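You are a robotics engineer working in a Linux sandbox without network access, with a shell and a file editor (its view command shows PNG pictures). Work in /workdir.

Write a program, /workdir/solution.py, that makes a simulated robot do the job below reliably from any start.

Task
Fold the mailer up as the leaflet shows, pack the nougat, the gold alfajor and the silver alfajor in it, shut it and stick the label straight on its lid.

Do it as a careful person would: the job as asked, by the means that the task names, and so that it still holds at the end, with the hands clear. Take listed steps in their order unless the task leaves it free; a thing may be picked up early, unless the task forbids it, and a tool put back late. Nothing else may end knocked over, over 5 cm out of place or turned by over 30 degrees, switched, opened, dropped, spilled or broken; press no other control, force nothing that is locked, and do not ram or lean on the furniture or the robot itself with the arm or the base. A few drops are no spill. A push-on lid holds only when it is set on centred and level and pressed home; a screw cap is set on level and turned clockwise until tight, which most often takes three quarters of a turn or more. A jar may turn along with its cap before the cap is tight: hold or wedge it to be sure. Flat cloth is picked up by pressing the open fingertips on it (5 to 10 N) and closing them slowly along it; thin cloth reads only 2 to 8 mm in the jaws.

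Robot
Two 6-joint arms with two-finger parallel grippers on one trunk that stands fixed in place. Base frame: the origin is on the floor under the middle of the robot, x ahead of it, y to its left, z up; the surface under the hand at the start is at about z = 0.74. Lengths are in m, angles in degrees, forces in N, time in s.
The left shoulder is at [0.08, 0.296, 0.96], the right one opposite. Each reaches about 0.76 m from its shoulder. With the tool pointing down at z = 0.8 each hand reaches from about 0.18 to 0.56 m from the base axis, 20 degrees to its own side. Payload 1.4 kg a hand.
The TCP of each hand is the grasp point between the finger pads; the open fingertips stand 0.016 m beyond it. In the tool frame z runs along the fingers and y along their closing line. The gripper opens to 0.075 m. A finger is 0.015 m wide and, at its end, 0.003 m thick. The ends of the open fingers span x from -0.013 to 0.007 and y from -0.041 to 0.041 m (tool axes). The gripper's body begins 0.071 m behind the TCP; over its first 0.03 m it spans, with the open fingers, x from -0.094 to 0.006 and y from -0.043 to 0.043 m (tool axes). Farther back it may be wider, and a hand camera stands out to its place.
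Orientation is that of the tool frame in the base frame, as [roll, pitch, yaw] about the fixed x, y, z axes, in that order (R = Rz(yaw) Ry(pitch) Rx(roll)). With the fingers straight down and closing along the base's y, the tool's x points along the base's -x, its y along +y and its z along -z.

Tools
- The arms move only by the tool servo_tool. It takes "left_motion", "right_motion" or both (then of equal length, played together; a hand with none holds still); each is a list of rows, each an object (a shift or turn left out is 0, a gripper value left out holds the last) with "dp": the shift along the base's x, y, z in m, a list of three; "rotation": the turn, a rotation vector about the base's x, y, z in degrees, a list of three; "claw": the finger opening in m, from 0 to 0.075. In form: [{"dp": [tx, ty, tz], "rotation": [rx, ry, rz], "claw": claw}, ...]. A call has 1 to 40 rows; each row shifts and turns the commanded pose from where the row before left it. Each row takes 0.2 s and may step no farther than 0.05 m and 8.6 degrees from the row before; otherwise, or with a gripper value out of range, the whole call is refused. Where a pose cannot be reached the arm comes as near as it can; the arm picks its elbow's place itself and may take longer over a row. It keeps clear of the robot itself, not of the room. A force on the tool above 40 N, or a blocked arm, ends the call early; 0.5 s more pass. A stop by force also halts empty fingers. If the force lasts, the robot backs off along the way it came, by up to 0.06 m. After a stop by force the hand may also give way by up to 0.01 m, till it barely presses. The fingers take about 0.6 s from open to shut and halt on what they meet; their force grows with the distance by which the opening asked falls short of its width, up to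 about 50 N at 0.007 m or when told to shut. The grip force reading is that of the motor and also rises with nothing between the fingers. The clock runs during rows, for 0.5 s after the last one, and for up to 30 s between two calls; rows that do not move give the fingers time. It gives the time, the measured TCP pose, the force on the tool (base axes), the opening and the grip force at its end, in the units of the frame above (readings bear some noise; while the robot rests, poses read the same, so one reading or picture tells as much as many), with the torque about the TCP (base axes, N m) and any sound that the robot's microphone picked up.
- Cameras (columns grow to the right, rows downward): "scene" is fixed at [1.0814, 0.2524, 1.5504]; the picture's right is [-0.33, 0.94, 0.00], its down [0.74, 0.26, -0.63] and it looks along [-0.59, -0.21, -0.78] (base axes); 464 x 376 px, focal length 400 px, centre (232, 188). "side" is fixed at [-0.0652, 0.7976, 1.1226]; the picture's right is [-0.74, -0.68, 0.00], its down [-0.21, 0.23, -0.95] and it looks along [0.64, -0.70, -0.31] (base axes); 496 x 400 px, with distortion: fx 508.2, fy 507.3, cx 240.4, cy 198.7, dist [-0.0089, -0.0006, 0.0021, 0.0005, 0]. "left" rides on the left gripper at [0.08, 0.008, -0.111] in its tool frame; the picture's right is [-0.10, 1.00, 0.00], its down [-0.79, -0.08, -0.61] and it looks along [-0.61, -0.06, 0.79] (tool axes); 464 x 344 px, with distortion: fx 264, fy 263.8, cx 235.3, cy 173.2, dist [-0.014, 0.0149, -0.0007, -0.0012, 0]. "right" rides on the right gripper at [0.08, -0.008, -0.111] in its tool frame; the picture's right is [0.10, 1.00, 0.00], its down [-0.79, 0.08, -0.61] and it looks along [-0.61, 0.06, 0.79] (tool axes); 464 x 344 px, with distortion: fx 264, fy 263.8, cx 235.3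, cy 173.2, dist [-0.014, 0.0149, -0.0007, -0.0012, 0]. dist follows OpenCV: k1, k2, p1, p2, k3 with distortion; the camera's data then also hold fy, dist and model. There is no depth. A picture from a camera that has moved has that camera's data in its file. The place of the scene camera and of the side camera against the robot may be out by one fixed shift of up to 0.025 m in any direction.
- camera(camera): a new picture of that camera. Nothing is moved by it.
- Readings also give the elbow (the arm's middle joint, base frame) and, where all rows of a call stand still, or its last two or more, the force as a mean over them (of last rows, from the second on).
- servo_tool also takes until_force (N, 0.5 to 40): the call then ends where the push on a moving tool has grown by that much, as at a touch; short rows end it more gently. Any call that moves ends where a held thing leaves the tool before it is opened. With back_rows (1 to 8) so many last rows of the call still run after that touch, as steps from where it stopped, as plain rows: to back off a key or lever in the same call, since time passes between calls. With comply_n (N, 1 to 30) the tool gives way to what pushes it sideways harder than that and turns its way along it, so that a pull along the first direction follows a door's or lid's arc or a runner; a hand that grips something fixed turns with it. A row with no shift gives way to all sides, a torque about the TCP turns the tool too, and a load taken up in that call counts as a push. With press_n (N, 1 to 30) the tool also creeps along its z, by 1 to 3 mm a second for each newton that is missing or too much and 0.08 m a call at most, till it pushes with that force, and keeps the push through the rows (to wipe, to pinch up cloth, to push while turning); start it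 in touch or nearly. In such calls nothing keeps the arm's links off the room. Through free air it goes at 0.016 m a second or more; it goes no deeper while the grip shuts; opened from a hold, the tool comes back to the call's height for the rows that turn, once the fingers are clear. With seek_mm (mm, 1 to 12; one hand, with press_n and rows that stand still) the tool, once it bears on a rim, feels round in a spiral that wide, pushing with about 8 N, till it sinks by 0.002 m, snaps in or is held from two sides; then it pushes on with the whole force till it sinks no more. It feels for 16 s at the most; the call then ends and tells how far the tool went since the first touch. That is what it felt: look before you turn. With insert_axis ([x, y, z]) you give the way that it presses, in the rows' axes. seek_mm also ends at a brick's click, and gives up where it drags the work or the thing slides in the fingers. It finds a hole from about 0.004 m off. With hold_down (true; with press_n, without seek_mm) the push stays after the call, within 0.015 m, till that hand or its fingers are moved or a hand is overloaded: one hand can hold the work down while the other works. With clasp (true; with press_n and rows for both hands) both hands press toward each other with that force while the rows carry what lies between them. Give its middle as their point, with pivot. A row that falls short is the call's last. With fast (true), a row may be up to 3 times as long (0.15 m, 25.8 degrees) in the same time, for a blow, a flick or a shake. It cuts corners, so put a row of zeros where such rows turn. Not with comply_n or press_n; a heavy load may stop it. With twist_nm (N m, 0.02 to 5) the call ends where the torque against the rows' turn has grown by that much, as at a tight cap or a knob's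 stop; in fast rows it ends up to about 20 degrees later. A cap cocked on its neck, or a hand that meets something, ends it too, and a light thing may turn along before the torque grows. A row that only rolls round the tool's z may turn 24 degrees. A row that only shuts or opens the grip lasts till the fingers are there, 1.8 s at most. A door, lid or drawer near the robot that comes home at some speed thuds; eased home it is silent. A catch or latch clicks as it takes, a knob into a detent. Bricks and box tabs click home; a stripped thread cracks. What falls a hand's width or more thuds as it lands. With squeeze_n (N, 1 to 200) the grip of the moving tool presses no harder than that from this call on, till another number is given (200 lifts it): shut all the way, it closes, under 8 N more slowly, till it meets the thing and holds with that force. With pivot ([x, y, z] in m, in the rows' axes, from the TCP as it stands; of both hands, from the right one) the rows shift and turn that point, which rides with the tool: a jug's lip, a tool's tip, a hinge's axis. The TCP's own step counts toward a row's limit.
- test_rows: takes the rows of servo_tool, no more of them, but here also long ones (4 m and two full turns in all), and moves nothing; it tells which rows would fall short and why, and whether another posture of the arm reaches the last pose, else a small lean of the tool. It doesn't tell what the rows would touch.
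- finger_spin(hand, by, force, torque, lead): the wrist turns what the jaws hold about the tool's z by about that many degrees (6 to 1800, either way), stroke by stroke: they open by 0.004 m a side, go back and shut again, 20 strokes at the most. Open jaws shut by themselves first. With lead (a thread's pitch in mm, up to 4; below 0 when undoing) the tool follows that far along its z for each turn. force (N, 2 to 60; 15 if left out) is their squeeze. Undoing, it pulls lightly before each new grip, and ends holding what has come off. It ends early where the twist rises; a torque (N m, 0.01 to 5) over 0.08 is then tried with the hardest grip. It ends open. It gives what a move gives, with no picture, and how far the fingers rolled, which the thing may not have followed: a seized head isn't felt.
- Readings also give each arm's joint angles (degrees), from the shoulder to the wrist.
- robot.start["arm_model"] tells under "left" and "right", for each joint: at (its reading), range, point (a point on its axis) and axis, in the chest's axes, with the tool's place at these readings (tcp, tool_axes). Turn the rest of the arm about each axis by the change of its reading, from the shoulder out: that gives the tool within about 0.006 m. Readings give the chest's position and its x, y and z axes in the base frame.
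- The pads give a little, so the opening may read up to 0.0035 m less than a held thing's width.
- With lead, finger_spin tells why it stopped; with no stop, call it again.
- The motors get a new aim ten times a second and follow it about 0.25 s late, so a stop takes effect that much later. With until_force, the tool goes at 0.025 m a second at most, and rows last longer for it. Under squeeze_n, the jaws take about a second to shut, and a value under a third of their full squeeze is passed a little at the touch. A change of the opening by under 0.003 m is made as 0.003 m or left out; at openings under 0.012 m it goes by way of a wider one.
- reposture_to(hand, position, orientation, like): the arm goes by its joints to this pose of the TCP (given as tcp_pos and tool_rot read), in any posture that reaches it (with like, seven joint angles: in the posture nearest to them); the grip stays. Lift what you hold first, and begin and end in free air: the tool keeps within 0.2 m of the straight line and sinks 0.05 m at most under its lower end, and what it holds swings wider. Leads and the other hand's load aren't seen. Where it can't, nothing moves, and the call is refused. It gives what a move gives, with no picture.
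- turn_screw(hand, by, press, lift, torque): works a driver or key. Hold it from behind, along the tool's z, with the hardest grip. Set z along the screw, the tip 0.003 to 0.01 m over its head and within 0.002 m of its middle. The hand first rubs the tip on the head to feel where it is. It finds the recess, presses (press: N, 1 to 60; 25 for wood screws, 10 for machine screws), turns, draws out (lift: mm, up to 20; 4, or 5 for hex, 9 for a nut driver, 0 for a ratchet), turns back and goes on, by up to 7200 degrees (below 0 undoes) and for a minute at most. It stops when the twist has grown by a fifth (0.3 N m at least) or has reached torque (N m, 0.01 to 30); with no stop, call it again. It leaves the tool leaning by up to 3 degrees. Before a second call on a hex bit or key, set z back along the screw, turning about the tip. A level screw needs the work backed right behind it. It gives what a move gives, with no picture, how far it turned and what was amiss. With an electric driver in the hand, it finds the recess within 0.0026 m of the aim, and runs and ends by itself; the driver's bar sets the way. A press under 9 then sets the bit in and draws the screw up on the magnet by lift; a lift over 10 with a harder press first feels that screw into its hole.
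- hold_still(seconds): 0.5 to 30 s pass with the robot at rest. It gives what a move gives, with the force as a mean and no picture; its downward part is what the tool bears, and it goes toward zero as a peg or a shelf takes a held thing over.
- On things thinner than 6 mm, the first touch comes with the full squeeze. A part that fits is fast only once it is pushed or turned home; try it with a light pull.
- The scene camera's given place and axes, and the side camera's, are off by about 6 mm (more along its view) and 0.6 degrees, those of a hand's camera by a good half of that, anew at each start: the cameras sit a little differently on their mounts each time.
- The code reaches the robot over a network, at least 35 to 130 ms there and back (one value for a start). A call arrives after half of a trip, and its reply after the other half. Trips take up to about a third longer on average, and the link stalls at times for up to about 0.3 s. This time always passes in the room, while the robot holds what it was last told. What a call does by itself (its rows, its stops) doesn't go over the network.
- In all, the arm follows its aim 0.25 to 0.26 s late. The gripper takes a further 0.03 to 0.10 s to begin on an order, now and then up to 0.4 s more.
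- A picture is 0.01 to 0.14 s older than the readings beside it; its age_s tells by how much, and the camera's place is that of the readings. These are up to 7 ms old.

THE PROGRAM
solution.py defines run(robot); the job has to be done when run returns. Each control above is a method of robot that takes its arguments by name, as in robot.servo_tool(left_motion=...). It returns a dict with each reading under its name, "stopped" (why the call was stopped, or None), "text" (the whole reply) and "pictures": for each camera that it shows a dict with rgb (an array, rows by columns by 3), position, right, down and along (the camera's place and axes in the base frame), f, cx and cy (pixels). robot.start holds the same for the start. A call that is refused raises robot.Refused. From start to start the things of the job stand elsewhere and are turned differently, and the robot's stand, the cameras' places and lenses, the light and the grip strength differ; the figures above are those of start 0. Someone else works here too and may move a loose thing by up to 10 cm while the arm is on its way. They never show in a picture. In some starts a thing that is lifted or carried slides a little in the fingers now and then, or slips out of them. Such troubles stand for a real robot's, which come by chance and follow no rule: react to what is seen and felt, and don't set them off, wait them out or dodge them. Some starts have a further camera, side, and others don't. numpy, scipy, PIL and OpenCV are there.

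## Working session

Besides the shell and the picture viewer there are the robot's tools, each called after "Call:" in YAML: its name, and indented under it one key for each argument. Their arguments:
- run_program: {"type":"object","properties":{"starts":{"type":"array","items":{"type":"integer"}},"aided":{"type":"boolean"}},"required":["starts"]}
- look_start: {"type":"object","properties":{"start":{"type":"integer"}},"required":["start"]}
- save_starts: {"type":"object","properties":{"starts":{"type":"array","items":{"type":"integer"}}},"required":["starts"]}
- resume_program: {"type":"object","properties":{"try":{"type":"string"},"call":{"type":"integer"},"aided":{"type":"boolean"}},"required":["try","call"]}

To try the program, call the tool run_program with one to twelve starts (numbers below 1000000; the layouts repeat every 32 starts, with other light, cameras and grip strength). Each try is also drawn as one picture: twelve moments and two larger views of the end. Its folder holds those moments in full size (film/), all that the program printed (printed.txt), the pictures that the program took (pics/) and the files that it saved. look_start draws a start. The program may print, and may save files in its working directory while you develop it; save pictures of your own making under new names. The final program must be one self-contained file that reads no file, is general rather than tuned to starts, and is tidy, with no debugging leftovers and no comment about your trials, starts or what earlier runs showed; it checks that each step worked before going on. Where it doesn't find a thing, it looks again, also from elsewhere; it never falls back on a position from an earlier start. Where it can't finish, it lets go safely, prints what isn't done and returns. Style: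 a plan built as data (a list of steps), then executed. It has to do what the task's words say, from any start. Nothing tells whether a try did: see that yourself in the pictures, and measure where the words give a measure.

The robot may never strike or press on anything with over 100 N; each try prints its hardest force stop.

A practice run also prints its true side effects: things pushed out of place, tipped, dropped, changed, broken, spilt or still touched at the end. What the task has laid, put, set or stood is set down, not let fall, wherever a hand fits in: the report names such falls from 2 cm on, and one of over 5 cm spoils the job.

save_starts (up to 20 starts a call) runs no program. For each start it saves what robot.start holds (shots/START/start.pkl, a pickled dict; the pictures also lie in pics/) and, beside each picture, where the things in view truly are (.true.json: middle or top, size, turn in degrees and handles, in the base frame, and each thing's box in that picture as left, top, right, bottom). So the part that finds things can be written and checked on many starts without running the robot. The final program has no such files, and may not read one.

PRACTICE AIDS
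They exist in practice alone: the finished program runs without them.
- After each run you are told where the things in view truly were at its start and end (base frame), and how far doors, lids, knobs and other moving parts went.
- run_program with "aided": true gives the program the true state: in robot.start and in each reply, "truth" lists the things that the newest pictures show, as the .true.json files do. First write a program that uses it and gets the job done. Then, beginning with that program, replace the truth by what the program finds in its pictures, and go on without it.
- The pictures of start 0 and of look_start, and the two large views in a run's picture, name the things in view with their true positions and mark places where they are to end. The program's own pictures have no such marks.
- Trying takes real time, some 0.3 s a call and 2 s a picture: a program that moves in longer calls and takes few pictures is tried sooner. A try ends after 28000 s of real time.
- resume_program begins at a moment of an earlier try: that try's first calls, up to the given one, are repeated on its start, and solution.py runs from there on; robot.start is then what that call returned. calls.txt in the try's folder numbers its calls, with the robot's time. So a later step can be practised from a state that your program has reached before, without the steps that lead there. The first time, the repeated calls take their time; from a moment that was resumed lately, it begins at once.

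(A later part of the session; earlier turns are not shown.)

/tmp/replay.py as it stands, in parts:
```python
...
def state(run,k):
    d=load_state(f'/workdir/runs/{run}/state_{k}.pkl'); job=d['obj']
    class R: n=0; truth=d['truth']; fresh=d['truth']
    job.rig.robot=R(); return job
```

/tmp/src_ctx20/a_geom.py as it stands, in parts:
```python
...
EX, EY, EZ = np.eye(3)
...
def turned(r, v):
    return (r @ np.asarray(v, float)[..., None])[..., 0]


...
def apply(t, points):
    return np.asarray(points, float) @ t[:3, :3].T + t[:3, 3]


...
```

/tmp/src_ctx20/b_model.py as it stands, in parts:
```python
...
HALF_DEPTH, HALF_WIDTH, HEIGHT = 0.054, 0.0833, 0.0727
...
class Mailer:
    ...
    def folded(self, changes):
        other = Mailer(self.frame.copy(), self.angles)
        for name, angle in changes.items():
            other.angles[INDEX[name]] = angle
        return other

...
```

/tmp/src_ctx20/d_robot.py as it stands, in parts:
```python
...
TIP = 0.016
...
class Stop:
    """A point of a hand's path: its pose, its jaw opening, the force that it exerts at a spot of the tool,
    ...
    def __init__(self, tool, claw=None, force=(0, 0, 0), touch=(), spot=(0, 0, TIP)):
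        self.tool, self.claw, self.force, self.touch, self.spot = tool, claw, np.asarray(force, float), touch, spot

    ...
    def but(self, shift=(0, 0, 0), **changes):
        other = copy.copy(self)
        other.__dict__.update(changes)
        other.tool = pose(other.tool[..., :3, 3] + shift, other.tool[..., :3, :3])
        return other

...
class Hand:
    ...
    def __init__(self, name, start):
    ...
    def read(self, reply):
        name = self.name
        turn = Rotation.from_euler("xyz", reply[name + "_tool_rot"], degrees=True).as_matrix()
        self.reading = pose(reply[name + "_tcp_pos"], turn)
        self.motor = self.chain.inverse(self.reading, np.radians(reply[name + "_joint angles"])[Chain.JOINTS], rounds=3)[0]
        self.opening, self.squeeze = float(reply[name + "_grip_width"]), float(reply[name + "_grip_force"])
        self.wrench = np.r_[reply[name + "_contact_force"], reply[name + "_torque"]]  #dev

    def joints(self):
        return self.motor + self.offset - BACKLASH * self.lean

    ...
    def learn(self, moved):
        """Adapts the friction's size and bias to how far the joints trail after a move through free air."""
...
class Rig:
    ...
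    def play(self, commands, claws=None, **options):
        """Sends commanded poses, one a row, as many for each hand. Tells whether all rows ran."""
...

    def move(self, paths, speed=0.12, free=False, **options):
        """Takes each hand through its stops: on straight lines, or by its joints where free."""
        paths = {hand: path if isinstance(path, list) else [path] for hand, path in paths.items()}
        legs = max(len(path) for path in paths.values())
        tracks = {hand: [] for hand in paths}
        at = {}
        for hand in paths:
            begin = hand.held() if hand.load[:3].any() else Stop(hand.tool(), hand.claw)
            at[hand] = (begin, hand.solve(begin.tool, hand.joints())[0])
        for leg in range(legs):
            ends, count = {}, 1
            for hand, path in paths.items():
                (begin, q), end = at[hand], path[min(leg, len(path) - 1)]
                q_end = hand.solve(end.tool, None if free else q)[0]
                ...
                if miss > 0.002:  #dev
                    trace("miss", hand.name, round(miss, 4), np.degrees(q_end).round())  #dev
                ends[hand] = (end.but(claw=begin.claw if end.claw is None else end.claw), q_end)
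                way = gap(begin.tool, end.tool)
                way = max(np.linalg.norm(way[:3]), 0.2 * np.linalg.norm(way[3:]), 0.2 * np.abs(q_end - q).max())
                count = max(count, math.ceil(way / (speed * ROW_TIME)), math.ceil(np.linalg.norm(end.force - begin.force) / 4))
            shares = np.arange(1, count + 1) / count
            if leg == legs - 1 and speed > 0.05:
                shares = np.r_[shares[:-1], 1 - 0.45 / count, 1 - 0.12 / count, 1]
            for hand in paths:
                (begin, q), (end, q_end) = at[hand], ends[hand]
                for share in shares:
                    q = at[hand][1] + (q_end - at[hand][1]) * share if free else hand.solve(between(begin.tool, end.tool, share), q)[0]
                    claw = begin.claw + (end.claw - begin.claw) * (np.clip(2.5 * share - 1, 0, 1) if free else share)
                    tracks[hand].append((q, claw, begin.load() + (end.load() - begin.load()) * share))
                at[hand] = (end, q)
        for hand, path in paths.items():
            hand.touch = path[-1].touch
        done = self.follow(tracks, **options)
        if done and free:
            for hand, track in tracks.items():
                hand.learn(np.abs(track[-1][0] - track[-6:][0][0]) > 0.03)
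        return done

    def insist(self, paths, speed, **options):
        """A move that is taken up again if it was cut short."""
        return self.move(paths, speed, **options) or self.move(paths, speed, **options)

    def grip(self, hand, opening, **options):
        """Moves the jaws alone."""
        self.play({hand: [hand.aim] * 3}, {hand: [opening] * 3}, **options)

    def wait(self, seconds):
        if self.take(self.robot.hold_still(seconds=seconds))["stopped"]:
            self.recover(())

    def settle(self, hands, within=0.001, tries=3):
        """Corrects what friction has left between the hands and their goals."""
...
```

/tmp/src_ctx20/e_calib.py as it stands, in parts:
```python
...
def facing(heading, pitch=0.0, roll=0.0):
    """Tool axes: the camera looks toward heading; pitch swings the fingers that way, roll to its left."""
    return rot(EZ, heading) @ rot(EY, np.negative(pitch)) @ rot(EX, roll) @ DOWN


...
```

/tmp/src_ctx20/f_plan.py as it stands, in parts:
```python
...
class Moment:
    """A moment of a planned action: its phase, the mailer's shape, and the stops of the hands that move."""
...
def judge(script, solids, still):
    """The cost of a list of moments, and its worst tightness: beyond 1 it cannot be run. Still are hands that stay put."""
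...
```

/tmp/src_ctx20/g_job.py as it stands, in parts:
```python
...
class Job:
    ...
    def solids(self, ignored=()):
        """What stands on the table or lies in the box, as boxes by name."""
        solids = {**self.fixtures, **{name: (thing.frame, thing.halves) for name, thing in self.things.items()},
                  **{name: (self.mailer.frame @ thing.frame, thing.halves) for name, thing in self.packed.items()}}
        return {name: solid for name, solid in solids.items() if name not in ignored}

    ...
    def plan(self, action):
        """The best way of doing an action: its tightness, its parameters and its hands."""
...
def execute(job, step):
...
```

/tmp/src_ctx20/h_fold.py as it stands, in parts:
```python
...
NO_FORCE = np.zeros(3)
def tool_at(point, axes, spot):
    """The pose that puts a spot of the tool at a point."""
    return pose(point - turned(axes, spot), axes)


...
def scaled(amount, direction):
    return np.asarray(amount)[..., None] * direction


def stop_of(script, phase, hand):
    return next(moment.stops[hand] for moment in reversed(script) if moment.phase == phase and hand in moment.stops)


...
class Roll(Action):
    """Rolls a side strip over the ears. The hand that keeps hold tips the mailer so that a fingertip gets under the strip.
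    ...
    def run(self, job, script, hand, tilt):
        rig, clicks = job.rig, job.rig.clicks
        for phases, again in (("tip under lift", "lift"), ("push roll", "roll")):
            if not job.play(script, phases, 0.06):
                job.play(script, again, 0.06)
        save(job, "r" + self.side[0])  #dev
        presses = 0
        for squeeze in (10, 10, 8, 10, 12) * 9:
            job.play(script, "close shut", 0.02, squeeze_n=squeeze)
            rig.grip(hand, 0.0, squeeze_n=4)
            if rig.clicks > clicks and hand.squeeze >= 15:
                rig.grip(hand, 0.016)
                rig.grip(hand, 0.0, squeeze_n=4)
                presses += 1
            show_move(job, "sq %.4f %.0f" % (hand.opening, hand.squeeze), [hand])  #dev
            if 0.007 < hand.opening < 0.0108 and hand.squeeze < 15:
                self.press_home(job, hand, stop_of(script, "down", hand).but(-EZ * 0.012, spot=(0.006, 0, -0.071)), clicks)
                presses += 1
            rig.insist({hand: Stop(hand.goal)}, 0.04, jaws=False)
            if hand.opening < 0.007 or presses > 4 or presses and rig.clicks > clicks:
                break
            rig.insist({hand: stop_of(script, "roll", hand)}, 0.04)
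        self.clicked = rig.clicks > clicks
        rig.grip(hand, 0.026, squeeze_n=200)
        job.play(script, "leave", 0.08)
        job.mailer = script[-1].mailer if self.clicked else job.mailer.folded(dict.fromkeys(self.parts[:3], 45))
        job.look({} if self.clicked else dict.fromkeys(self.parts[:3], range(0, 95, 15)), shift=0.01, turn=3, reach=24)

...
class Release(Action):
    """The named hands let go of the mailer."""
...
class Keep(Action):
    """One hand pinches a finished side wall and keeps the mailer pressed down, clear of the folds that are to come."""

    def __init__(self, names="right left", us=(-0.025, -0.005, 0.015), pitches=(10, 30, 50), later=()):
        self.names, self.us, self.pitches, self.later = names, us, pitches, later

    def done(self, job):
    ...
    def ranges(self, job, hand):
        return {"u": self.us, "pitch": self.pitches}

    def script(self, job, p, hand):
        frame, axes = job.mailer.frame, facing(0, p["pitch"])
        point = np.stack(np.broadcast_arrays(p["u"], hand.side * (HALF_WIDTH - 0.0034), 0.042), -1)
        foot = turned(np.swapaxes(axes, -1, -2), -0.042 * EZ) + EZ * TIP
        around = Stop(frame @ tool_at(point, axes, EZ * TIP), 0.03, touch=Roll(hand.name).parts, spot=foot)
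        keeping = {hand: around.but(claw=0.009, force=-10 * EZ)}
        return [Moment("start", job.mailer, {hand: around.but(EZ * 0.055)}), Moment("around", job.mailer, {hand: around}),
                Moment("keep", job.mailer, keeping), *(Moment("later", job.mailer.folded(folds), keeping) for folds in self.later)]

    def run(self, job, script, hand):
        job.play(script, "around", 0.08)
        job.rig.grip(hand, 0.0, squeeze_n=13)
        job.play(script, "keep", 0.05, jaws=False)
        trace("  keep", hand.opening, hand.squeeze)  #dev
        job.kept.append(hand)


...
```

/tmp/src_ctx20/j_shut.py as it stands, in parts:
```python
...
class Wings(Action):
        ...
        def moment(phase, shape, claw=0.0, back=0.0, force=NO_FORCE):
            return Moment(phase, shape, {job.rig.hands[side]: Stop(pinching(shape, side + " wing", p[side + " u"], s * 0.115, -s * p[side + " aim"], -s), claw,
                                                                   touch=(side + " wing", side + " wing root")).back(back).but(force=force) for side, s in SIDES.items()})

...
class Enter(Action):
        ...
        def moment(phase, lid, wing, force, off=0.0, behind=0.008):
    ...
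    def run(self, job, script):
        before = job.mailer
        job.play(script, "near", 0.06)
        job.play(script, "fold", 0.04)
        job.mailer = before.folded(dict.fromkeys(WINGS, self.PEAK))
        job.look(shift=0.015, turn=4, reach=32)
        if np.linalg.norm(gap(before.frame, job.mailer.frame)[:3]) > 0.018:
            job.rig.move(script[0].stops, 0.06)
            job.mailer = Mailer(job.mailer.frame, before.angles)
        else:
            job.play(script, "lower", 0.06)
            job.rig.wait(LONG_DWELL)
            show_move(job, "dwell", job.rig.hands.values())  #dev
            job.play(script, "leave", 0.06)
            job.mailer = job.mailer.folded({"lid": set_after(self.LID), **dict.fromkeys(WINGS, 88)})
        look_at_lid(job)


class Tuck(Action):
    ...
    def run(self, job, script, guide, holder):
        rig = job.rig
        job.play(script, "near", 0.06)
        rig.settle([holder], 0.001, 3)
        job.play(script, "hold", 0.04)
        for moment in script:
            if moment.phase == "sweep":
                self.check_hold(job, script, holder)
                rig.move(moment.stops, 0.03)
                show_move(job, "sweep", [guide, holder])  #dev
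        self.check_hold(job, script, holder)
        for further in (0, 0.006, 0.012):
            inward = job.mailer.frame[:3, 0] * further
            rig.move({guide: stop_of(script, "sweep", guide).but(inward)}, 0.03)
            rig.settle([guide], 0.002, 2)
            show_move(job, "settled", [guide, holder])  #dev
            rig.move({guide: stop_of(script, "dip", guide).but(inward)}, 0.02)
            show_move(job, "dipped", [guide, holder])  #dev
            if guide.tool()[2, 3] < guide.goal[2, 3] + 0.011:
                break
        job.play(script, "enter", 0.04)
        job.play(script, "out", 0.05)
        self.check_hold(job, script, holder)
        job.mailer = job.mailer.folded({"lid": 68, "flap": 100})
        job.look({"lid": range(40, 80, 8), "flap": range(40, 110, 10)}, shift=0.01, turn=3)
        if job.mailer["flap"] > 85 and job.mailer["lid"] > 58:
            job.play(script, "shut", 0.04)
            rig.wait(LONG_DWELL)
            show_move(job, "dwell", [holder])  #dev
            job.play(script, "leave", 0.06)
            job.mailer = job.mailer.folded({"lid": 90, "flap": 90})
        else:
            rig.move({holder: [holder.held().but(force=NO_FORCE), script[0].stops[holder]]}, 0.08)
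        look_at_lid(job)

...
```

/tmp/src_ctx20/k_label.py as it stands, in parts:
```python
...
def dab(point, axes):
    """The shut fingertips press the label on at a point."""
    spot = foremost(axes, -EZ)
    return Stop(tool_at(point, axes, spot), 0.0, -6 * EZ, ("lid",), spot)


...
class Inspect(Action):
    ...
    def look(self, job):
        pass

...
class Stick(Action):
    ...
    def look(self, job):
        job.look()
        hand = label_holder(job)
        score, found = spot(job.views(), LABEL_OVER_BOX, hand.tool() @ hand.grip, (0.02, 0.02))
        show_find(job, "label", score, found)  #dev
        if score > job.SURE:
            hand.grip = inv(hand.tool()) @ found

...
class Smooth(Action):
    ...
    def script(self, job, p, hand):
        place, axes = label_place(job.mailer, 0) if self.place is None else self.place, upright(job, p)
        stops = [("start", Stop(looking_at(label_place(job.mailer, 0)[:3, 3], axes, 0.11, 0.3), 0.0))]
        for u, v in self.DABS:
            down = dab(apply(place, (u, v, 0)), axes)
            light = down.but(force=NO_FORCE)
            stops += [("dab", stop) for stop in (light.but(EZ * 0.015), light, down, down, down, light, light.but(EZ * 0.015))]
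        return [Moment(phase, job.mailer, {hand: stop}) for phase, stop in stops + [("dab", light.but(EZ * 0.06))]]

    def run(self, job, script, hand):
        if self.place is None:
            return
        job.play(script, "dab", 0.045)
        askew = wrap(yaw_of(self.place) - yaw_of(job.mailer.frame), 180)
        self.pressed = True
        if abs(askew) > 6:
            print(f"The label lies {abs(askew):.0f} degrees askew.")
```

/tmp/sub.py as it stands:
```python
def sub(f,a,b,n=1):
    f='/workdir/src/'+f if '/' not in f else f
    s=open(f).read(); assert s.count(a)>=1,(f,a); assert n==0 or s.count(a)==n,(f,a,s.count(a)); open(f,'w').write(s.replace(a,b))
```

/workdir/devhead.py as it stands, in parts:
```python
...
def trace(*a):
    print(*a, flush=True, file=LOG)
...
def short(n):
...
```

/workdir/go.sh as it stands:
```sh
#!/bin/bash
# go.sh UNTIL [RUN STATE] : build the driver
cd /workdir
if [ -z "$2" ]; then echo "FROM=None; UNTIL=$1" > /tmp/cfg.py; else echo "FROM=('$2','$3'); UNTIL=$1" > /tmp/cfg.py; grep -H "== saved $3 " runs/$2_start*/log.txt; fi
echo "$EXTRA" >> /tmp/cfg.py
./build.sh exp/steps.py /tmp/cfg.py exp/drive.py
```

```bash
cd /workdir; cat exp/drive.py; sed -n 1,119p src/k_label.py; sed -n 82,135p src/h_fold.py
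```

```text
FORCE=globals().get('FORCE',())
def run(robot):
    global LOG
    LOG=open('log.txt','w'); cv2.setNumThreads(1)
    STEPS=all_steps(); BEGIN=[]
    for _,steps in plan(): BEGIN+=[len(BEGIN)]*len(steps)
    if FROM is None:
        job=Job(Rig(Counted(robot))); k=0
    else:
        job=load(robot,'/workdir/runs/%s_start%d/state_%s.pkl'%(FROM[0],start_number(),FROM[1])); k=globals().get('FIRST') or int(FROM[1].rstrip('x'))
    if globals().get('PARK'): job.park(); save(job,'parked')
    mishaps={}; again=False
    while k<min(UNTIL,len(STEPS)):
        WATCH[:]=[getattr(STEPS[k],'name','')]; trace('STEP',k,type(STEPS[k]).__name__)
        try:
            if again: again=False; start_over(job)
            if k in FORCE: STEPS[k].done(job); STEPS[k].perform(job)
            execute(job,STEPS[k])
        except Unfinished as e:
            trace('UNFINISHED',k,e); print('UNFINISHED',k,type(STEPS[k]).__name__,e); save(job,'u%d'%k)
            mishaps[BEGIN[k]]=mishaps.get(BEGIN[k],0)+1
            if mishaps[BEGIN[k]]<4: k=BEGIN[k]; again=True; continue
            shots(job); stand_clear(job); break
        except Exception:
            import traceback; trace(traceback.format_exc()); print(traceback.format_exc()[-700:]); shots(job); break
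        k+=1; save(job,str(k))
    if k==len(STEPS): stand_clear(job); shots(job)
    print('reached',k,'sim %.0f real %.0f cpu %.0f'%(job.rig.reply['time'],time.time()-T0,time.process_time()))


# ---------------------------------------------------------------- the label
# Its x points from the end that the fingers hold to the far one.

LABEL_OVER_BOX = LOOKS["label"]._replace(ground="bare", turns=(-12, 0, 12))
UPRIGHT_RANGES = {"heading": (-140, 140), "pitch": (-10, 10, 32), "roll": (-28, 0, 28)}
LAYING_RANGES = {"slope": (6, 8, 22), **UPRIGHT_RANGES}


def upright(job, p):
    return facing(yaw_of(job.mailer.frame) + p["heading"], p["pitch"], p["roll"])


def label_place(mailer, turn):
    return mailer.frame @ pose((0.002, -0.021, HEIGHT + CARD / 2), rot(EZ, turn))


def dab(point, axes):
    """The shut fingertips press the label on at a point."""
    spot = foremost(axes, -EZ)
    return Stop(tool_at(point, axes, spot), 0.0, -6 * EZ, ("lid",), spot)


def laying(job, p, hand, grip, turn):
    """The moments in which a label, held with this grip, is laid on the lid and held down while the fingers leave it."""
    place, other, axes = label_place(job.mailer, turn), job.other(hand), upright(job, p)
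    held = Stop(place @ turn_about(EX * LABEL_LENGTH / 2, EY, p["slope"]) @ np.linalg.inv(grip), 0.0, touch=("lid", "front"))
    loose, down = held.but(EZ * 0.003, claw=0.008), dab(apply(place, EX * (LABEL_LENGTH / 2 - 0.013)), axes)
    light, watching = down.but(force=NO_FORCE), Stop(looking_at(place[:3, 3] + EZ * 0.05, axes, 0.11, 0.3), 0.0)
    stops = [("start", {hand: held.but(EZ * 0.045), other: watching}), ("near", {hand: held.but(EZ * 0.03), other: light.but(EZ * 0.075)}),
             ("near", {hand: held.but(EZ * 0.014), other: light.but(EZ * 0.03)}), ("lay", {hand: held}), ("press", {other: light}), ("press", {other: down}),
             ("loose", {hand: loose}), ("out", {hand: loose.back(0.045)}), ("leave", {other: light}), ("leave", {other: light.but(EZ * 0.04)})]
    return [Moment(phase, job.mailer, stop) for phase, stop in stops]


def label_holder(job):
    return next((hand for hand in job.rig.hands.values() if hand.carries), None)


class Inspect(Action):
    """Takes a close look at the label on its feeder."""

    seen = False

    def done(self, job):
        return self.seen

    def ways(self, job):
        return [(job.rig.right,), (job.rig.left,)]

    def ranges(self, job, hand):
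        return UPRIGHT_RANGES

    def look(self, job):
        pass

    def script(self, job, p, hand):
        return [Moment("start", job.mailer, {hand: Stop(looking_at(job.label[:3, 3], upright(job, p), 0.11, 0.3), 0.0)})]

    def run(self, job, script, hand):
        job.find("label")
        self.seen = True


class Peel(Action):
    """Pinches the end of the label that juts out from the feeder, with a grip that also serves to lay it, and lifts it off."""

    tries, ignores, bite, misses = 4, ("label",), 0.015, 0
    name = "label"  #dev

    def done(self, job):
        return label_holder(job) is not None

    def ways(self, job):
        return [(hand, flip, turn) for hand in (job.rig.right, job.rig.left) for turn in (0, 180) for flip in (1, -1)]

    def ranges(self, job, *way):
        return {"aim": (-92, 92), "dip": (6, 8, 40), "v": (-0.015, 0, 0.015), **LAYING_RANGES}

    def held(self, p, flip, dip):
        """The tool's pose in the label's frame."""
        tip = np.stack(np.broadcast_arrays(self.bite - LABEL_LENGTH / 2 - 0.007 * np.abs(np.sin(np.radians(p["aim"]))), p["v"], 0), -1)
        return tool_at(tip, rot(EZ, p["aim"]) @ rot(EY, dip) @ np.array([flip * EY, flip * EZ, EX]).T, EZ * TIP)

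    def script(self, job, p, hand, flip, turn):
        around = Stop(job.label @ self.held(p, flip, p["dip"]), 0.018 + 0.035 * np.tan(np.radians(p["dip"])), touch=("label feeder",))
        around = around.but(EZ * (0, -0.005, 0.005, -0.008)[self.misses % 4])
        shut, along = around.but(claw=0.0), job.label[:3, 0]
        stops = [("start", around.but(-along * (self.bite + 0.013))), ("around", around), ("shut", shut), ("lift", shut.but(EZ * 0.02 - along * 0.003)), ("lift", shut.but(EZ * 0.07 - along * 0.015))]
        later = laying(job, p, hand, np.linalg.inv(self.held(p, flip, 0 * p["dip"])), turn)
        return [Moment(phase, job.mailer, {hand: stop}) for phase, stop in stops] + [Moment("later", job.mailer, later[k].stops) for k in (0, 3, 5, 7)]

    def run(self, job, script, hand, flip, turn):
        rig, label, around = job.rig, Thing("label", job.label), stop_of(script, "around", hand)
        for back in (0, 0.004, 0.008):
            rig.move({hand: around.but(-job.label[:3, 0] * back)}, 0.04)
            rig.settle([hand], 0.001, 2)
            rig.move({hand: Stop(hand.goal, 0.0)}, 0.02, rest=5)
            trace("  opening", hand.opening)  #dev
            if hand.opening < 0.0012:
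                break
            rig.grip(hand, around.claw)
        grip = inv(hand.tool()) @ job.label
        bend = np.cross(grip[:3, 2], EY * np.sign(grip[1, 2]))
        grip = turn_about(EZ * TIP, bend, math.degrees(math.asin(np.linalg.norm(bend)))) @ grip
        if label.fits(hand.opening):
            job.play(script, "lift", 0.04, jaws=False)
        if label.fits(hand.opening):
            hand.carries, hand.grip = label, pose(grip[:3, 3] * (1, 0, 1), grip[:3, :3])
            job.fixtures.pop("label", None)
        else:
            rig.grip(hand, around.claw)
            rig.move({hand: script[0].stops[hand]}, 0.04)
            self.bite, self.misses = self.bite + 0.002, self.misses + 1
            Inspect().perform(job)


class Stick(Action):
class Slide(Action):
    """Drags the blank under the open fingertips to where both hands can fold it. The fingertips slip, so it follows only in part."""

    tries, PRESS, FOLLOWS = 7, 6.0, vec(0.6, 0.6, 1, 1, 1, 0.42)
    PLACES = np.array(list(itertools.product(np.arange(0.35, 0.445, 0.01), np.arange(0.04, 0.235, 0.015), range(-12, 13, 4))))

    def __init__(self, slack=0.5):
        self.slack, self.strokes = slack, 0

    def costs(self, job, places):
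        x, y, yaw = places.T
        handy = ((x - 0.393) / 0.025) ** 2 + (np.maximum(0.165 - y + 0.002 * yaw, 0) / 0.04) ** 2 + (np.maximum(y - 0.19, 0) / 0.03) ** 2 + (yaw / 8) ** 2
        return handy + overhanging(job, places) + bumping(job, EDGE_POINT[::6], places, 0.02)

    def done(self, job):
        costs = self.costs(job, np.vstack([(*job.mailer.frame[:2, 3], yaw_of(job.mailer.frame)), self.PLACES]))
        self.goal = lying(*self.PLACES[costs[1:].argmin()])
        trace("slide", costs[0].round(1), costs[1:].min().round(1), self.PLACES[costs[1:].argmin()])  #dev
        return costs[0] < costs.min() + self.slack + 0.1 * self.strokes ** 2 or job.mailer["back"] > 15

    def ways(self, job):
        return [(hand,) for hand in hands_for(job, None)]

    def ranges(self, job, hand):
        return {"heading": (-130, 130), "pitch": (0, 10, 45), "u": (-0.01, 0.02, 0.035)}

    def script(self, job, p, hand):
        mailer = job.mailer
        stroke = gap(mailer.frame, self.goal) / self.FOLLOWS
        stroke = np.r_[stroke[:3] * min(1, 0.16 / max(np.linalg.norm(stroke[:3]), 0.01)), np.clip(stroke[3:], -0.8, 0.8)]
        moved, slip = Mailer(nudge(mailer.frame, stroke * self.FOLLOWS), mailer.angles), (stroke * (1 - self.FOLLOWS))[:3]
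        axes, point, spot = facing(yaw_of(mailer.frame) + p["heading"], p["pitch"]), on_panel(mailer, "base", p["u"], 0, CARD / 2) - slip / 2, vec(0.007, 0, TIP)
        down = Stop(tool_at(point, axes, spot), 0.07, -self.PRESS * EZ, spot=spot)
        pulling = down.but(force=self.PRESS * (0.45 * stroke[:3] / max(np.linalg.norm(stroke[:3]), 0.02) - EZ))
        light, there = down.but(force=NO_FORCE), pulling.but(tool=tool_at(point + stroke[:3], rot_exp(stroke[3:]) @ axes, spot))
        before = [("start", light.but(EZ * 0.04)), ("down", light.but(EZ * 0.005)), ("press", light), ("press", down), ("drag", pulling)]
        after = [("drag", there), ("up", there.but(force=NO_FORCE)), ("up", there.but(EZ * 0.07, force=NO_FORCE))]
        return [Moment(phase, shape, {hand: stop}) for shape, stops in ((mailer, before), (moved, after)) for phase, stop in stops]

    def run(self, job, script, hand):
        job.play(script, "down", 0.08)
        job.play(script, "press", 0.03)
        job.play(script, "drag", 0.03)
        job.play(script, "up", 0.08)
        job.mailer, self.strokes = script[-1].mailer, self.strokes + 1
        job.look(shift=0.025, turn=6, reach=40)


# ---------------------------------------------------------------- folding

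FULL_FOLD = 141.0
DWELL = 7.0
```

```bash
cd /workdir; grep -n "def start_number" -A6 dev.py exp/steps.py; grep -n "def all_steps" -A4 dev.py exp/steps.py; grep -n "insist" src/*.py | cut -c1-140
cat > /tmp/e1.py <<'E'
exec(open('/tmp/sub.py').read())
sub('d_robot.py','''    def move(self, paths, speed=0.12, free=False, **options):
        """Takes each hand through its stops: on straight lines, or by its joints where free."""
        paths = {hand: path if isinstance(path, list) else [path] for hand, path in paths.items()}
        legs = max(len(path) for path in paths.values())
        tracks = {hand: [] for hand in paths}
''','''    def move(self, paths, speed=0.12, free=False, again=0, **options):
        """Takes each hand through its stops: on straight lines, or by its joints where free.
        If the robot cuts that short, it is taken up so many times again from where the hands have got to."""
        paths = {hand: path if isinstance(path, list) else [path] for hand, path in paths.items()}
        legs, leg_of_row = max(len(path) for path in paths.values()), []
        tracks = {hand: [] for hand in paths}
''')
sub('d_robot.py','''                shares = np.r_[shares[:-1], 1 - 0.45 / count, 1 - 0.12 / count, 1]
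''','''                shares = np.r_[shares[:-1], 1 - 0.45 / count, 1 - 0.12 / count, 1]
            leg_of_row += [leg] * len(shares)
''')
sub('d_robot.py','''                hand.learn(np.abs(track[-1][0] - track[-6:][0][0]) > 0.03)
        return done

    def insist(self, paths, speed, **options):
        """A move that is taken up again if it was cut short."""
        return self.move(paths, speed, **options) or self.move(paths, speed, **options)
''','''                hand.learn(np.abs(track[-1][0] - track[-6:][0][0]) > 0.03)
        if done or not again:
            return done
        leg = leg_of_row[np.argmin(sum(np.linalg.norm([q - hand.joints() for q, _, _ in track], axis=1) for hand, track in tracks.items()))]
        trace("  again from leg", leg, "of", legs)  #dev
        return self.move({hand: path[min(leg, len(path) - 1):] for hand, path in paths.items()}, speed, free, again - 1, **options)
''')
sub('h_fold.py','rig.insist({hand: Stop(hand.goal)}, 0.04, jaws=False)','rig.move({hand: Stop(hand.goal)}, 0.04, again=1, jaws=False)')
sub('h_fold.py','rig.insist({hand: stop_of(script, "roll", hand)}, 0.04)','rig.move({hand: stop_of(script, "roll", hand)}, 0.04, again=1)')
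sub('j_shut.py','''        job.play(script, "fold", 0.04)
        job.mailer = before''','''        job.play(script, "fold", 0.04, again=3)
        job.mailer = before''')
sub('j_shut.py','''            job.play(script, "lower", 0.06)''','''            job.play(script, "lower", 0.06, again=5)''')
sub('j_shut.py','''            job.play(script, "leave", 0.06)
            job.mailer = job.mailer.folded({"lid": set_after''','''            job.play(script, "leave", 0.06, again=3)
            job.mailer = job.mailer.folded({"lid": set_after''')
sub('j_shut.py','''        job.play(script, "hold", 0.04)''','''        job.play(script, "hold", 0.04, again=1)''')
sub('j_shut.py','''                rig.move(moment.stops, 0.03)''','''                rig.move(moment.stops, 0.03, again=1)''')
sub('j_shut.py','''        job.play(script, "enter", 0.04)
        job.play(script, "out", 0.05)''','''        job.play(script, "enter", 0.04, again=1)
        job.play(script, "out", 0.05, again=2)''')
sub('j_shut.py','''            job.play(script, "shut", 0.04)''','''            job.play(script, "shut", 0.04, again=1)''')
sub('j_shut.py','''            job.play(script, "leave", 0.06)
            job.mailer = job.mailer.folded({"lid": 90''','''            job.play(script, "leave", 0.06, again=2)
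            job.mailer = job.mailer.folded({"lid": 90''')
sub('k_label.py','''        job.play(script, "near", 0.06)
        rig.settle([hand], 0.001, 3)
        job.play(script, "lay", 0.02)
        job.play(script, "press", 0.03)
        rig.wait(1.0)
        job.play(script, "loose", 0.02)
        job.play(script, "out", 0.03)
        hand.carries = None
        job.play(script, "leave", 0.06)''','''        job.play(script, "near", 0.06, again=1)
        rig.settle([hand], 0.001, 3)
        job.play(script, "lay", 0.02, again=1)
        job.play(script, "press", 0.03, again=1)
        rig.wait(1.0)
        job.play(script, "loose", 0.02, again=2)
        job.play(script, "out", 0.03, again=2)
        hand.carries = None
        job.play(script, "leave", 0.06, again=2)''')
sub('k_label.py','''        for u, v in self.DABS:
            down = dab(apply(place, (u, v, 0)), axes)
            light = down.but(force=NO_FORCE)
            stops += [("dab", stop) for stop in (light.but(EZ * 0.015), light, down, down, down, light, light.but(EZ * 0.015))]
        return [Moment(phase, job.mailer, {hand: stop}) for phase, stop in stops + [("dab", light.but(EZ * 0.06))]]''','''        for number, (u, v) in enumerate(self.DABS):
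            down = dab(apply(place, (u, v, 0)), axes)
            light = down.but(force=NO_FORCE)
            stops += [(f"dab{number}", stop) for stop in (light.but(EZ * 0.015), light, down, down, down, light, light.but(EZ * 0.015))]
        return [Moment(phase, job.mailer, {hand: stop}) for phase, stop in stops + [("leave", light.but(EZ * 0.06))]]''')
sub('k_label.py','''        job.play(script, "dab", 0.045)
''','''        for number in range(len(self.DABS)):
            job.play(script, f"dab{number}", 0.045, again=1)
        job.play(script, "leave", 0.06, again=1)
''')
sub('h_fold.py','''    def __init__(self, names="right left", us=(-0.025, -0.005, 0.015), pitches=(10, 30, 50), later=()):
        self.names, self.us, self.pitches, self.later = names, us, pitches, later
''','''    def __init__(self, names="right left", us=(-0.025, -0.005, 0.015), pitches=(10, 30, 50), later=()):
        self.names, self.us, self.pitches, self.later = names, us, pitches, later
''')
sub('h_fold.py','''        return {"u": self.us, "pitch": self.pitches}

    def script(self, job, p, hand):
        frame, axes = job.mailer.frame, facing(0, p["pitch"])
        point = np.stack(np.broadcast_arrays(p["u"], hand.side * (HALF_WIDTH - 0.0034), 0.042), -1)
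        foot = turned(np.swapaxes(axes, -1, -2), -0.042 * EZ) + EZ * TIP
        around = Stop(frame @ tool_at(point, axes, EZ * TIP), 0.03, touch=Roll(hand.name).parts, spot=foot)
        keeping = {hand: around.but(claw=0.009, force=-10 * EZ)}
        return [Moment("start", job.mailer, {hand: around.but(EZ * 0.055)}), Moment("around", job.mailer, {hand: around}),
                Moment("keep", job.mailer, keeping), *(Moment("later", job.mailer.folded(folds), keeping) for folds in self.later)]

    def run(self, job, script, hand):
        job.play(script, "around", 0.08)
        job.rig.grip(hand, 0.0, squeeze_n=13)
        job.play(script, "keep", 0.05, jaws=False)
        trace("  keep", hand.opening, hand.squeeze)  #dev
        job.kept.append(hand)
''','''        """A creased wing hangs over the wall, so the pinch is then a shallower one that comes from the front."""
        if job.mailer[hand.name + " wing"] > 20:
            return {"u": (-0.034, -0.015), "pitch": (35, 60), "height": (0.05, 0.05, 0.058), "before": (0.03, 0.03)}
        return {"u": self.us, "pitch": self.pitches, "height": (0.042, 0.042), "before": (0, 0)}

    def script(self, job, p, hand):
        frame, axes = job.mailer.frame, facing(0, p["pitch"])
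        point = np.stack(np.broadcast_arrays(p["u"], hand.side * (HALF_WIDTH - 0.0034), p["height"]), -1)
        foot = turned(np.swapaxes(axes, -1, -2), scaled(p["height"], -EZ)) + EZ * TIP
        around = Stop(frame @ tool_at(point, axes, EZ * TIP), 0.03, touch=Roll(hand.name).parts, spot=foot)
        keeping = {hand: around.but(claw=0.009, force=-10 * EZ)}
        return [Moment("start", job.mailer, {hand: around.but(EZ * 0.055 - scaled(p["before"], frame[:3, 0]))}), Moment("around", job.mailer, {hand: around}),
                Moment("keep", job.mailer, keeping), *(Moment("later", job.mailer.folded(folds), keeping) for folds in self.later)]

    def run(self, job, script, hand):
        job.play(script, "start around", 0.08)
        job.rig.grip(hand, 0.0, squeeze_n=13)
        job.play(script, "keep", 0.05, jaws=False)
        trace("  keep", hand.opening, hand.squeeze)  #dev
        job.kept.append(hand)
        if not 0.006 < hand.opening < 0.013:
            execute(job, Release(hand.name))
            job.look(shift=0.015, turn=4, reach=32)
''')
E
python3 /tmp/e1.py; cat > /tmp/k1.py <<'E'
exec(open('/tmp/replay.py').read())
globals()['trace']=print
for run,k in (('082_start1020','u48'),('082_start1020',47),('078_start275',47),('078_start262',47),('082_start1020',41)):
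    job=state(run,k); job.kept=[]
    for names in ('left','right'):
        w,p,way=job.plan(Keep(names))
        judge.verbose=0.5; judge(Keep().script(job,p,*way),job.solids(),[]); judge.verbose=False
E
./go.sh 99; cat build.sh; python3 /tmp/k1.py 2>&1 | cut -c1-200 | tail -60
```

```text
exp/steps.py:1:def all_steps(): return [step for _,steps in plan() for step in steps]
src/d_robot.py:257:    def insist(self, paths, speed, **options):
src/h_fold.py:422:            rig.insist({hand: Stop(hand.goal)}, 0.04, jaws=False)
src/h_fold.py:425:            rig.insist({hand: stop_of(script, "roll", hand)}, 0.04)
#!/bin/bash
# build.sh exp/x.py : dev build
cd /workdir; cat src/*.py devhead.py "$@" > solution.py; python3 -c "import ast;ast.parse(open('solution.py').read())"
PLAN Keep  ['left'] cost 1.30 worst 0.58 1 u=-0.015 pitch=49.7 height=0.0539 before=0.03 call 0
  key around ['left'] [(0.0, 0), (0.0, 0), (0.58, 28)] []
  key keep ['left'] [(0.0, 0), (0.0, 0), (0.58, 27)] []
PLAN Keep  ['right'] cost 6.04 worst 1.07 1 u=-0.0269 pitch=39.5 height=0.0545 before=0.03 call 0
  key around ['right'] [(0.0, 0), (1.07, 0), (0.76, 44)] ['r:flap']
  key keep ['right'] [(0.0, 0), (1.07, 0), (0.85, 37)] ['r:right wing']
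  key start ['right'] [(0.0, 0), (0.91, 0), (0.3, 34)] []
  key around ['right'] [(0.0, 0), (1.07, 0), (0.76, 44)] ['r:flap']
  key keep ['right'] [(0.0, 0), (1.07, 0), (0.85, 37)] ['r:right wing']
PLAN Keep  ['left'] cost 1.51 worst 0.70 1 u=-0.015 pitch=48.3 height=0.0524 before=0.03 call 0
  key around ['left'] [(0.0, 0), (0.0, 0), (0.68, 34)] ['l:left wing']
  key keep ['left'] [(0.0, 0), (0.0, 0), (0.7, 15)] ['l:left inner']
PLAN Keep  ['right'] cost 1.77 worst 0.74 1 u=-0.015 pitch=48.3 height=0.0547 before=0.03 call 0
  key around ['right'] [(0.0, 0), (0.0, 0), (0.62, 35)] ['r:right wing']
  key keep ['right'] [(0.0, 0), (0.0, 0), (0.74, 15)] ['r:right outer']
PLAN Keep  ['left'] cost 1.26 worst 0.64 1 u=-0.015 pitch=48.5 height=0.0535 before=0.03 call 0
  key around ['left'] [(0.0, 0), (0.0, 0), (0.64, 34)] ['l:left wing']
  key keep ['left'] [(0.0, 0), (0.0, 0), (0.64, 21)] ['l:front']
PLAN Keep  ['right'] cost 1.39 worst 0.66 1 u=-0.015 pitch=49 height=0.0539 before=0.03 call 0
  key around ['right'] [(0.0, 0), (0.0, 0), (0.66, 20)] ['r:front']
  key keep ['right'] [(0.0, 0), (0.0, 0), (0.66, 35)] ['r:right wing']
PLAN Keep  ['left'] cost 1.51 worst 0.66 1 u=-0.015 pitch=48.4 height=0.053 before=0.03 call 0
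  key around ['left'] [(0.0, 0), (0.0, 0), (0.66, 34)] ['l:left wing']
  key keep ['left'] [(0.0, 0), (0.0, 0), (0.66, 15)] ['l:left inner']
PLAN Keep  ['right'] cost 1.74 worst 0.69 1 u=-0.015 pitch=49.4 height=0.0548 before=0.03 call 0
  key around ['right'] [(0.0, 0), (0.0, 0), (0.66, 20)] ['r:front']
  key keep ['right'] [(0.0, 0), (0.0, 0), (0.69, 35)] ['r:right wing']
PLAN Keep  ['left'] cost 0.03 worst 0.11 1 u=-0.00669 pitch=34.1 height=0.042 before=0 call 0
PLAN Keep  ['right'] cost 0.04 worst 0.13 1 u=-0.00689 pitch=33.9 height=0.042 before=0 call 0
```

```bash
cd /workdir; grep -n "def start_number" -A4 devhead.py; EXTRA='_plan=plan
def plan():
    p=_plan()
    if start_number()%2: p[12][1].append(Move(Shift((0.41,0.085,-10))))
    return p
' ./go.sh 99; tail -42 solution.py | head -12
```

```text
102:def start_number():
103-    return int(os.getcwd().split('start')[-1])
104-def all_truth(robot):
105-    T={}
106-    import glob
    T.update(robot.truth); return T
STEPWISE=(); QUIET=False

def shots(job):
    job.views()
    trace('   label',{k:v for k,v in job.rig.robot.fresh.get('label',{}).items() if k not in('box','name')},[h.opening for h in job.rig.hands.values()])
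def all_steps(): return [step for _,steps in plan() for step in steps]
FROM=None; UNTIL=99
_plan=plan
def plan():
    p=_plan()
    if start_number()%2: p[12][1].append(Move(Shift((0.41,0.085,-10))))
```

```bash
cd /workdir; EXTRA='_plan=plan
def plan():
    p=_plan()
    try: odd=start_number()%2
    except Exception: odd=0
    if odd: p[12][1].append(Move(Shift((0.41,0.085,-10))))
    return p
' ./go.sh 99
```

```text
(no output)
```

Call:
run_program:
  starts: [1020,1024,1025,1026,1027,1028,1029,1030,1031,1032,1033,1034]
  aided: true

```text
start 1020: the program ran to its end; ended at 1363 s after 735 calls; force stops 1, the hardest at 40 N; side effects: none; picture: runs/083_start1020/film.png
truly, at the start (base frame, m): mailer middle [0.431, 0.168, 0.741], turned -85.0 degrees; nougat middle [0.769, 0.27, 0.748], turned -37.0 degrees; mailer inside top [0.435, 0.168, 0.743], turned -85.0 degrees; gold alfajor middle [0.335, -0.093, 0.749], turned -82.0 degrees; silver alfajor middle [0.504, -0.117, 0.749], turned 147.0 degrees; label middle [0.414, -0.252, 0.815], turned -100.0 degrees; mailer front wall middle [0.341, 0.16, 0.741], turned to -0.0 degrees (shut 90.0, open 0.0); mailer left front ear middle [0.333, 0.264, 0.741], turned to -0.0 degrees (shut 90.0, open 0.0); mailer left outer wall middle [0.42, 0.288, 0.741], turned to -0.0 degrees (shut 90.0, open 0.0); mailer right front ear middle [0.352, 0.056, 0.741], turned to -0.0 degrees (shut 90.0, open 0.0); mailer left wall top middle [0.416, 0.327, 0.741], turned to 0.0 degrees (shut 90.0, open 0.0); mailer back wall middle [0.521, 0.176, 0.741], turned to -0.0 degrees (shut 90.0, open 0.0); mailer right outer wall middle [0.442, 0.049, 0.741], turned to -0.0 degrees (shut 90.0, open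 0.0); mailer left back ear middle [0.51, 0.28, 0.741], turned to 0.0 degrees (shut 90.0, open 0.0); mailer left inner wall middle [0.413, 0.366, 0.741], turned to 0.0 degrees (shut 90.0, open 0.0); steel spout middle [0.291, -0.625, 0.764], turned -90.0 degrees
truly, at the end (base frame, m): mailer middle [0.433, 0.008, 0.741], turned -96.0 degrees; nougat middle [0.431, -0.027, 0.751], turned -11.0 degrees; mailer inside top [0.437, 0.007, 0.743], turned -96.0 degrees; gold alfajor middle [0.445, 0.03, 0.752], turned -149.0 degrees; silver alfajor middle [0.442, 0.025, 0.77], turned 31.0 degrees; label middle [0.437, -0.007, 0.814], turned -95.0 degrees; label feeder middle [0.453, -0.258, 0.777], turned -100.0 degrees; soda charger middle [0.4, -0.605, 0.78], turned -90.0 degrees; mailer left wall top middle [0.443, 0.087, 0.815], turned to 88.9 degrees (shut 90.0, open 0.0); mailer left front ear middle [0.412, 0.091, 0.777], turned to 89.5 degrees (shut 90.0, open 0.0); mailer right wall top middle [0.424, -0.072, 0.815], turned to 87.0 degrees (shut 90.0, open 0.0); mailer left outer wall middle [0.443, 0.091, 0.778], turned to 89.6 degrees (shut 90.0, open 0.0); mailer left inner wall middle [0.442, 0.084, 0.779], turned to 90.5 degrees (shut 90.0, open 0.0); mailer left lid wing middle [0.444, 0.079, 0.785], turned to 89.2 degrees (shut 90.0, open 0.0); mailer right front ear middle [0.394, -0.069, 0.777], turned to 89.5 degrees (shut 90.0, open 0.0); white filler sleeve middle [0.4, -0.66, 0.779], turned -90.0 degrees
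truly, parts that move: mailer front wall turns from 90 (shut) to 0 (open) degrees: -0 at the start, -0 to 137 on the way, 89.3 at the end; mailer left front ear turns from 90 (shut) to 0 (open) degrees: -0 at the start, -2.9 to 140.7 on the way, 89.5 at the end; mailer left outer wall turns from 90 (shut) to 0 (open) degrees: -0 at the start, -0.8 to 90 on the way, 89.6 at the end; mailer right front ear turns from 90 (shut) to 0 (open) degrees: -0 at the start, -3.4 to 141.1 on the way, 89.5 at the end; mailer left wall top turns from 90 (shut) to 0 (open) degrees: 0 at the start, 0 to 98.4 on the way, 88.9 at the end; mailer back wall turns from 90 (shut) to 0 (open) degrees: -0 at the start, -0.4 to 91.1 on the way, 91 at the end; mailer right outer wall turns from 90 (shut) to 0 (open) degrees: -0 at the start, -2.4 to 90.4 on the way, 89.6 at the end; mailer left back ear turns from 90 (shut) to 0 (open) degrees: 0 at the start, 0 to 141.6 on the way, 89.5 at the end
reached 54 sim 1362 real 2255 cpu 98

start 1024: the program ran to its end; ended at 1301 s after 706 calls; force stops 0; side effects: none; picture: runs/083_start1024/film.png
truly, at the start (base frame, m): mailer middle [0.406, 0.216, 0.741], turned -84.0 degrees; nougat middle [0.714, 0.411, 0.748], turned 0.0 degrees; mailer inside top [0.41, 0.217, 0.743], turned -84.0 degrees; gold alfajor middle [0.444, -0.077, 0.749], turned -172.0 degrees; silver alfajor middle [0.501, -0.228, 0.749], turned -175.0 degrees; label middle [0.529, -0.093, 0.815], turned -94.0 degrees; mailer front wall middle [0.316, 0.207, 0.741], turned to -0.0 degrees (shut 90.0, open 0.0); mailer left front ear middle [0.307, 0.311, 0.741], turned to -0.0 degrees (shut 90.0, open 0.0); steel spout middle [0.341, -0.575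, 0.764], turned -90.0 degrees; mailer right front ear middle [0.327, 0.104, 0.741], turned to -0.0 degrees (shut 90.0, open 0.0); mailer left outer wall middle [0.394, 0.336, 0.741], turned to -0.0 degrees (shut 90.0, open 0.0); soda charger middle [0.45, -0.555, 0.78], turned -90.0 degrees; mailer left wall top middle [0.39, 0.375, 0.741], turned to 0.0 degrees (shut 90.0, open 0.0); mailer right outer wall middle [0.418, 0.097, 0.741], turned to -0.0 degrees (shut 90.0, open 0.0); mailer back wall middle [0.496, 0.225, 0.741], turned to -0.0 degrees (shut 90.0, open 0.0); dip tube middle [0.45, -0.665, 0.839], turned -90.0 degrees
truly, at the end (base frame, m): mailer middle [0.407, 0.014, 0.741], turned -89.0 degrees; nougat middle [0.405, -0.025, 0.751], turned -6.0 degrees; mailer inside top [0.411, 0.014, 0.743], turned -89.0 degrees; gold alfajor middle [0.41, 0.036, 0.752], turned 172.0 degrees; silver alfajor middle [0.41, 0.035, 0.77], turned 135.0 degrees; label middle [0.406, -0.006, 0.814], turned -90.0 degrees; steel spout middle [0.341, -0.575, 0.764], turned -90.0 degrees; soda charger middle [0.45, -0.555, 0.78], turned -90.0 degrees; mailer left wall top middle [0.406, 0.094, 0.815], turned to 80.3 degrees (shut 90.0, open 0.0); mailer left front ear middle [0.375, 0.094, 0.777], turned to 89.5 degrees (shut 90.0, open 0.0); mailer left outer wall middle [0.406, 0.098, 0.778], turned to 89.7 degrees (shut 90.0, open 0.0); mailer right wall top middle [0.407, -0.066, 0.815], turned to 86.6 degrees (shut 90.0, open 0.0); mailer left inner wall middle [0.406, 0.091, 0.78], turned to 99.1 degrees (shut 90.0, open 0.0); mailer left lid wing middle [0.408, 0.087, 0.785], turned to 89.2 degrees (shut 90.0, open 0.0); red trigger middle [0.375, -0.645, 0.769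], turned -90.0 degrees; mailer right front ear middle [0.377, -0.066, 0.777], turned to 89.5 degrees (shut 90.0, open 0.0)
truly, parts that move: mailer front wall turns from 90 (shut) to 0 (open) degrees: -0 at the start, -0 to 136.6 on the way, 89.3 at the end; mailer left front ear turns from 90 (shut) to 0 (open) degrees: -0 at the start, -2.5 to 140.4 on the way, 89.5 at the end; mailer right front ear turns from 90 (shut) to 0 (open) degrees: -0 at the start, -2.5 to 141.1 on the way, 89.5 at the end; mailer left outer wall turns from 90 (shut) to 0 (open) degrees: -0 at the start, -0 to 90.3 on the way, 89.7 at the end; mailer left wall top turns from 90 (shut) to 0 (open) degrees: 0 at the start, 0 to 98.1 on the way, 80.3 at the end; mailer right outer wall turns from 90 (shut) to 0 (open) degrees: -0 at the start, -0.8 to 90.3 on the way, 89.6 at the end; mailer back wall turns from 90 (shut) to 0 (open) degrees: -0 at the start, -0.5 to 91 on the way, 91 at the end; mailer left back ear turns from 90 (shut) to 0 (open) degrees: 0 at the start, 0 to 141 on the way, 89.5 at the end
reached 54 sim 1300 real 2172 cpu 93

start 1025: the program ran to its end; ended at 1422 s after 781 calls; force stops 1, the hardest at 40 N; side effects: none; picture: runs/083_start1025/film.png
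truly, at the start (base frame, m): mailer middle [0.401, 0.024, 0.741], turned -76.0 degrees; nougat middle [0.609, 0.31, 0.748], turned -94.0 degrees; mailer inside top [0.405, 0.025, 0.743], turned -76.0 degrees; gold alfajor middle [0.584, -0.112, 0.749], turned 159.0 degrees; silver alfajor middle [0.4, -0.254, 0.749], turned -115.0 degrees; label middle [0.516, -0.279, 0.815], turned -92.0 degrees; mailer left front ear middle [0.29, 0.103, 0.741], turned to -0.0 degrees (shut 90.0, open 0.0); mailer left outer wall middle [0.372, 0.14, 0.741], turned to -0.0 degrees (shut 90.0, open 0.0); mailer left wall top middle [0.362, 0.179, 0.741], turned to 0.0 degrees (shut 90.0, open 0.0); mailer right inner wall middle [0.45, -0.169, 0.741], turned to 0.0 degrees (shut 90.0, open 0.0); mailer front wall middle [0.314, 0.002, 0.741], turned to -0.0 degrees (shut 90.0, open 0.0); mailer left inner wall middle [0.353, 0.217, 0.741], turned to 0.0 degrees (shut 90.0, open 0.0); mailer right wall top middle [0.44, -0.131, 0.741], turned to 0.0 degrees (shut 90.0, open 0.0); mailer right front ear middle [0.34, -0.098, 0.741], turned to -0.0 degrees (shut 90.0, open 0.0); mailer right outer wall middle [0.431, -0.092, 0.741], turned to -0.0 degrees (shut 90.0, open 0.0); mailer left back ear middle [0.462, 0.147, 0.741], turned to 0.0 degrees (shut 90.0, open 0.0)
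truly, at the end (base frame, m): mailer middle [0.42, 0.012, 0.741], turned -94.0 degrees; nougat middle [0.417, -0.027, 0.751], turned 172.0 degrees; mailer inside top [0.424, 0.012, 0.743], turned -94.0 degrees; gold alfajor middle [0.432, 0.033, 0.752], turned 131.0 degrees; silver alfajor middle [0.422, 0.031, 0.77], turned -98.0 degrees; label middle [0.42, -0.007, 0.814], turned -96.0 degrees; mailer left wall top middle [0.426, 0.092, 0.815], turned to 88.0 degrees (shut 90.0, open 0.0); mailer left front ear middle [0.396, 0.094, 0.777], turned to 89.5 degrees (shut 90.0, open 0.0); label feeder middle [0.557, -0.281, 0.777], turned -91.0 degrees; mailer right wall top middle [0.415, -0.068, 0.814], turned to 91.2 degrees (shut 90.0, open 0.0); mailer left outer wall middle [0.426, 0.095, 0.778], turned to 89.6 degrees (shut 90.0, open 0.0); mailer left inner wall middle [0.426, 0.088, 0.779], turned to 91.5 degrees (shut 90.0, open 0.0); mailer left lid wing middle [0.428, 0.084, 0.785], turned to 89.2 degrees (shut 90.0, open 0.0); mailer right front ear middle [0.384, -0.066, 0.777], turned to 89.5 degrees (shut 90.0, open 0.0); mailer right outer wall middle [0.414, -0.072, 0.778], turned to 89.6 degrees (shut 90.0, open 0.0); mailer right inner wall middle [0.415, -0.064, 0.778], turned to 88.3 degrees (shut 90.0, open 0.0)
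truly, parts that move: mailer left front ear turns from 90 (shut) to 0 (open) degrees: -0 at the start, -4.5 to 140.1 on the way, 89.5 at the end; mailer left outer wall turns from 90 (shut) to 0 (open) degrees: -0 at the start, -1.4 to 90.3 on the way, 89.6 at the end; mailer left wall top turns from 90 (shut) to 0 (open) degrees: 0 at the start, 0 to 98.5 on the way, 88 at the end; mailer right inner wall turns from 90 (shut) to 0 (open) degrees: 0 at the start, -0.1 to 117 on the way, 88.3 at the end; mailer front wall turns from 90 (shut) to 0 (open) degrees: -0 at the start, -0 to 138.2 on the way, 89.3 at the end; mailer left inner wall turns from 90 (shut) to 0 (open) degrees: 0 at the start, 0 to 109.6 on the way, 91.5 at the end; mailer right wall top turns from 90 (shut) to 0 (open) degrees: 0 at the start, -0.2 to 94.1 on the way, 91.2 at the end; mailer right front ear turns from 90 (shut) to 0 (open) degrees: -0 at the start, -4.7 to 141.1 on the way, 89.5 at the end
reached 55 sim 1422 real 2221 cpu 98

start 1026: the program ran to its end; ended at 1321 s after 715 calls; force stops 0; side effects: none; picture: runs/083_start1026/film.png
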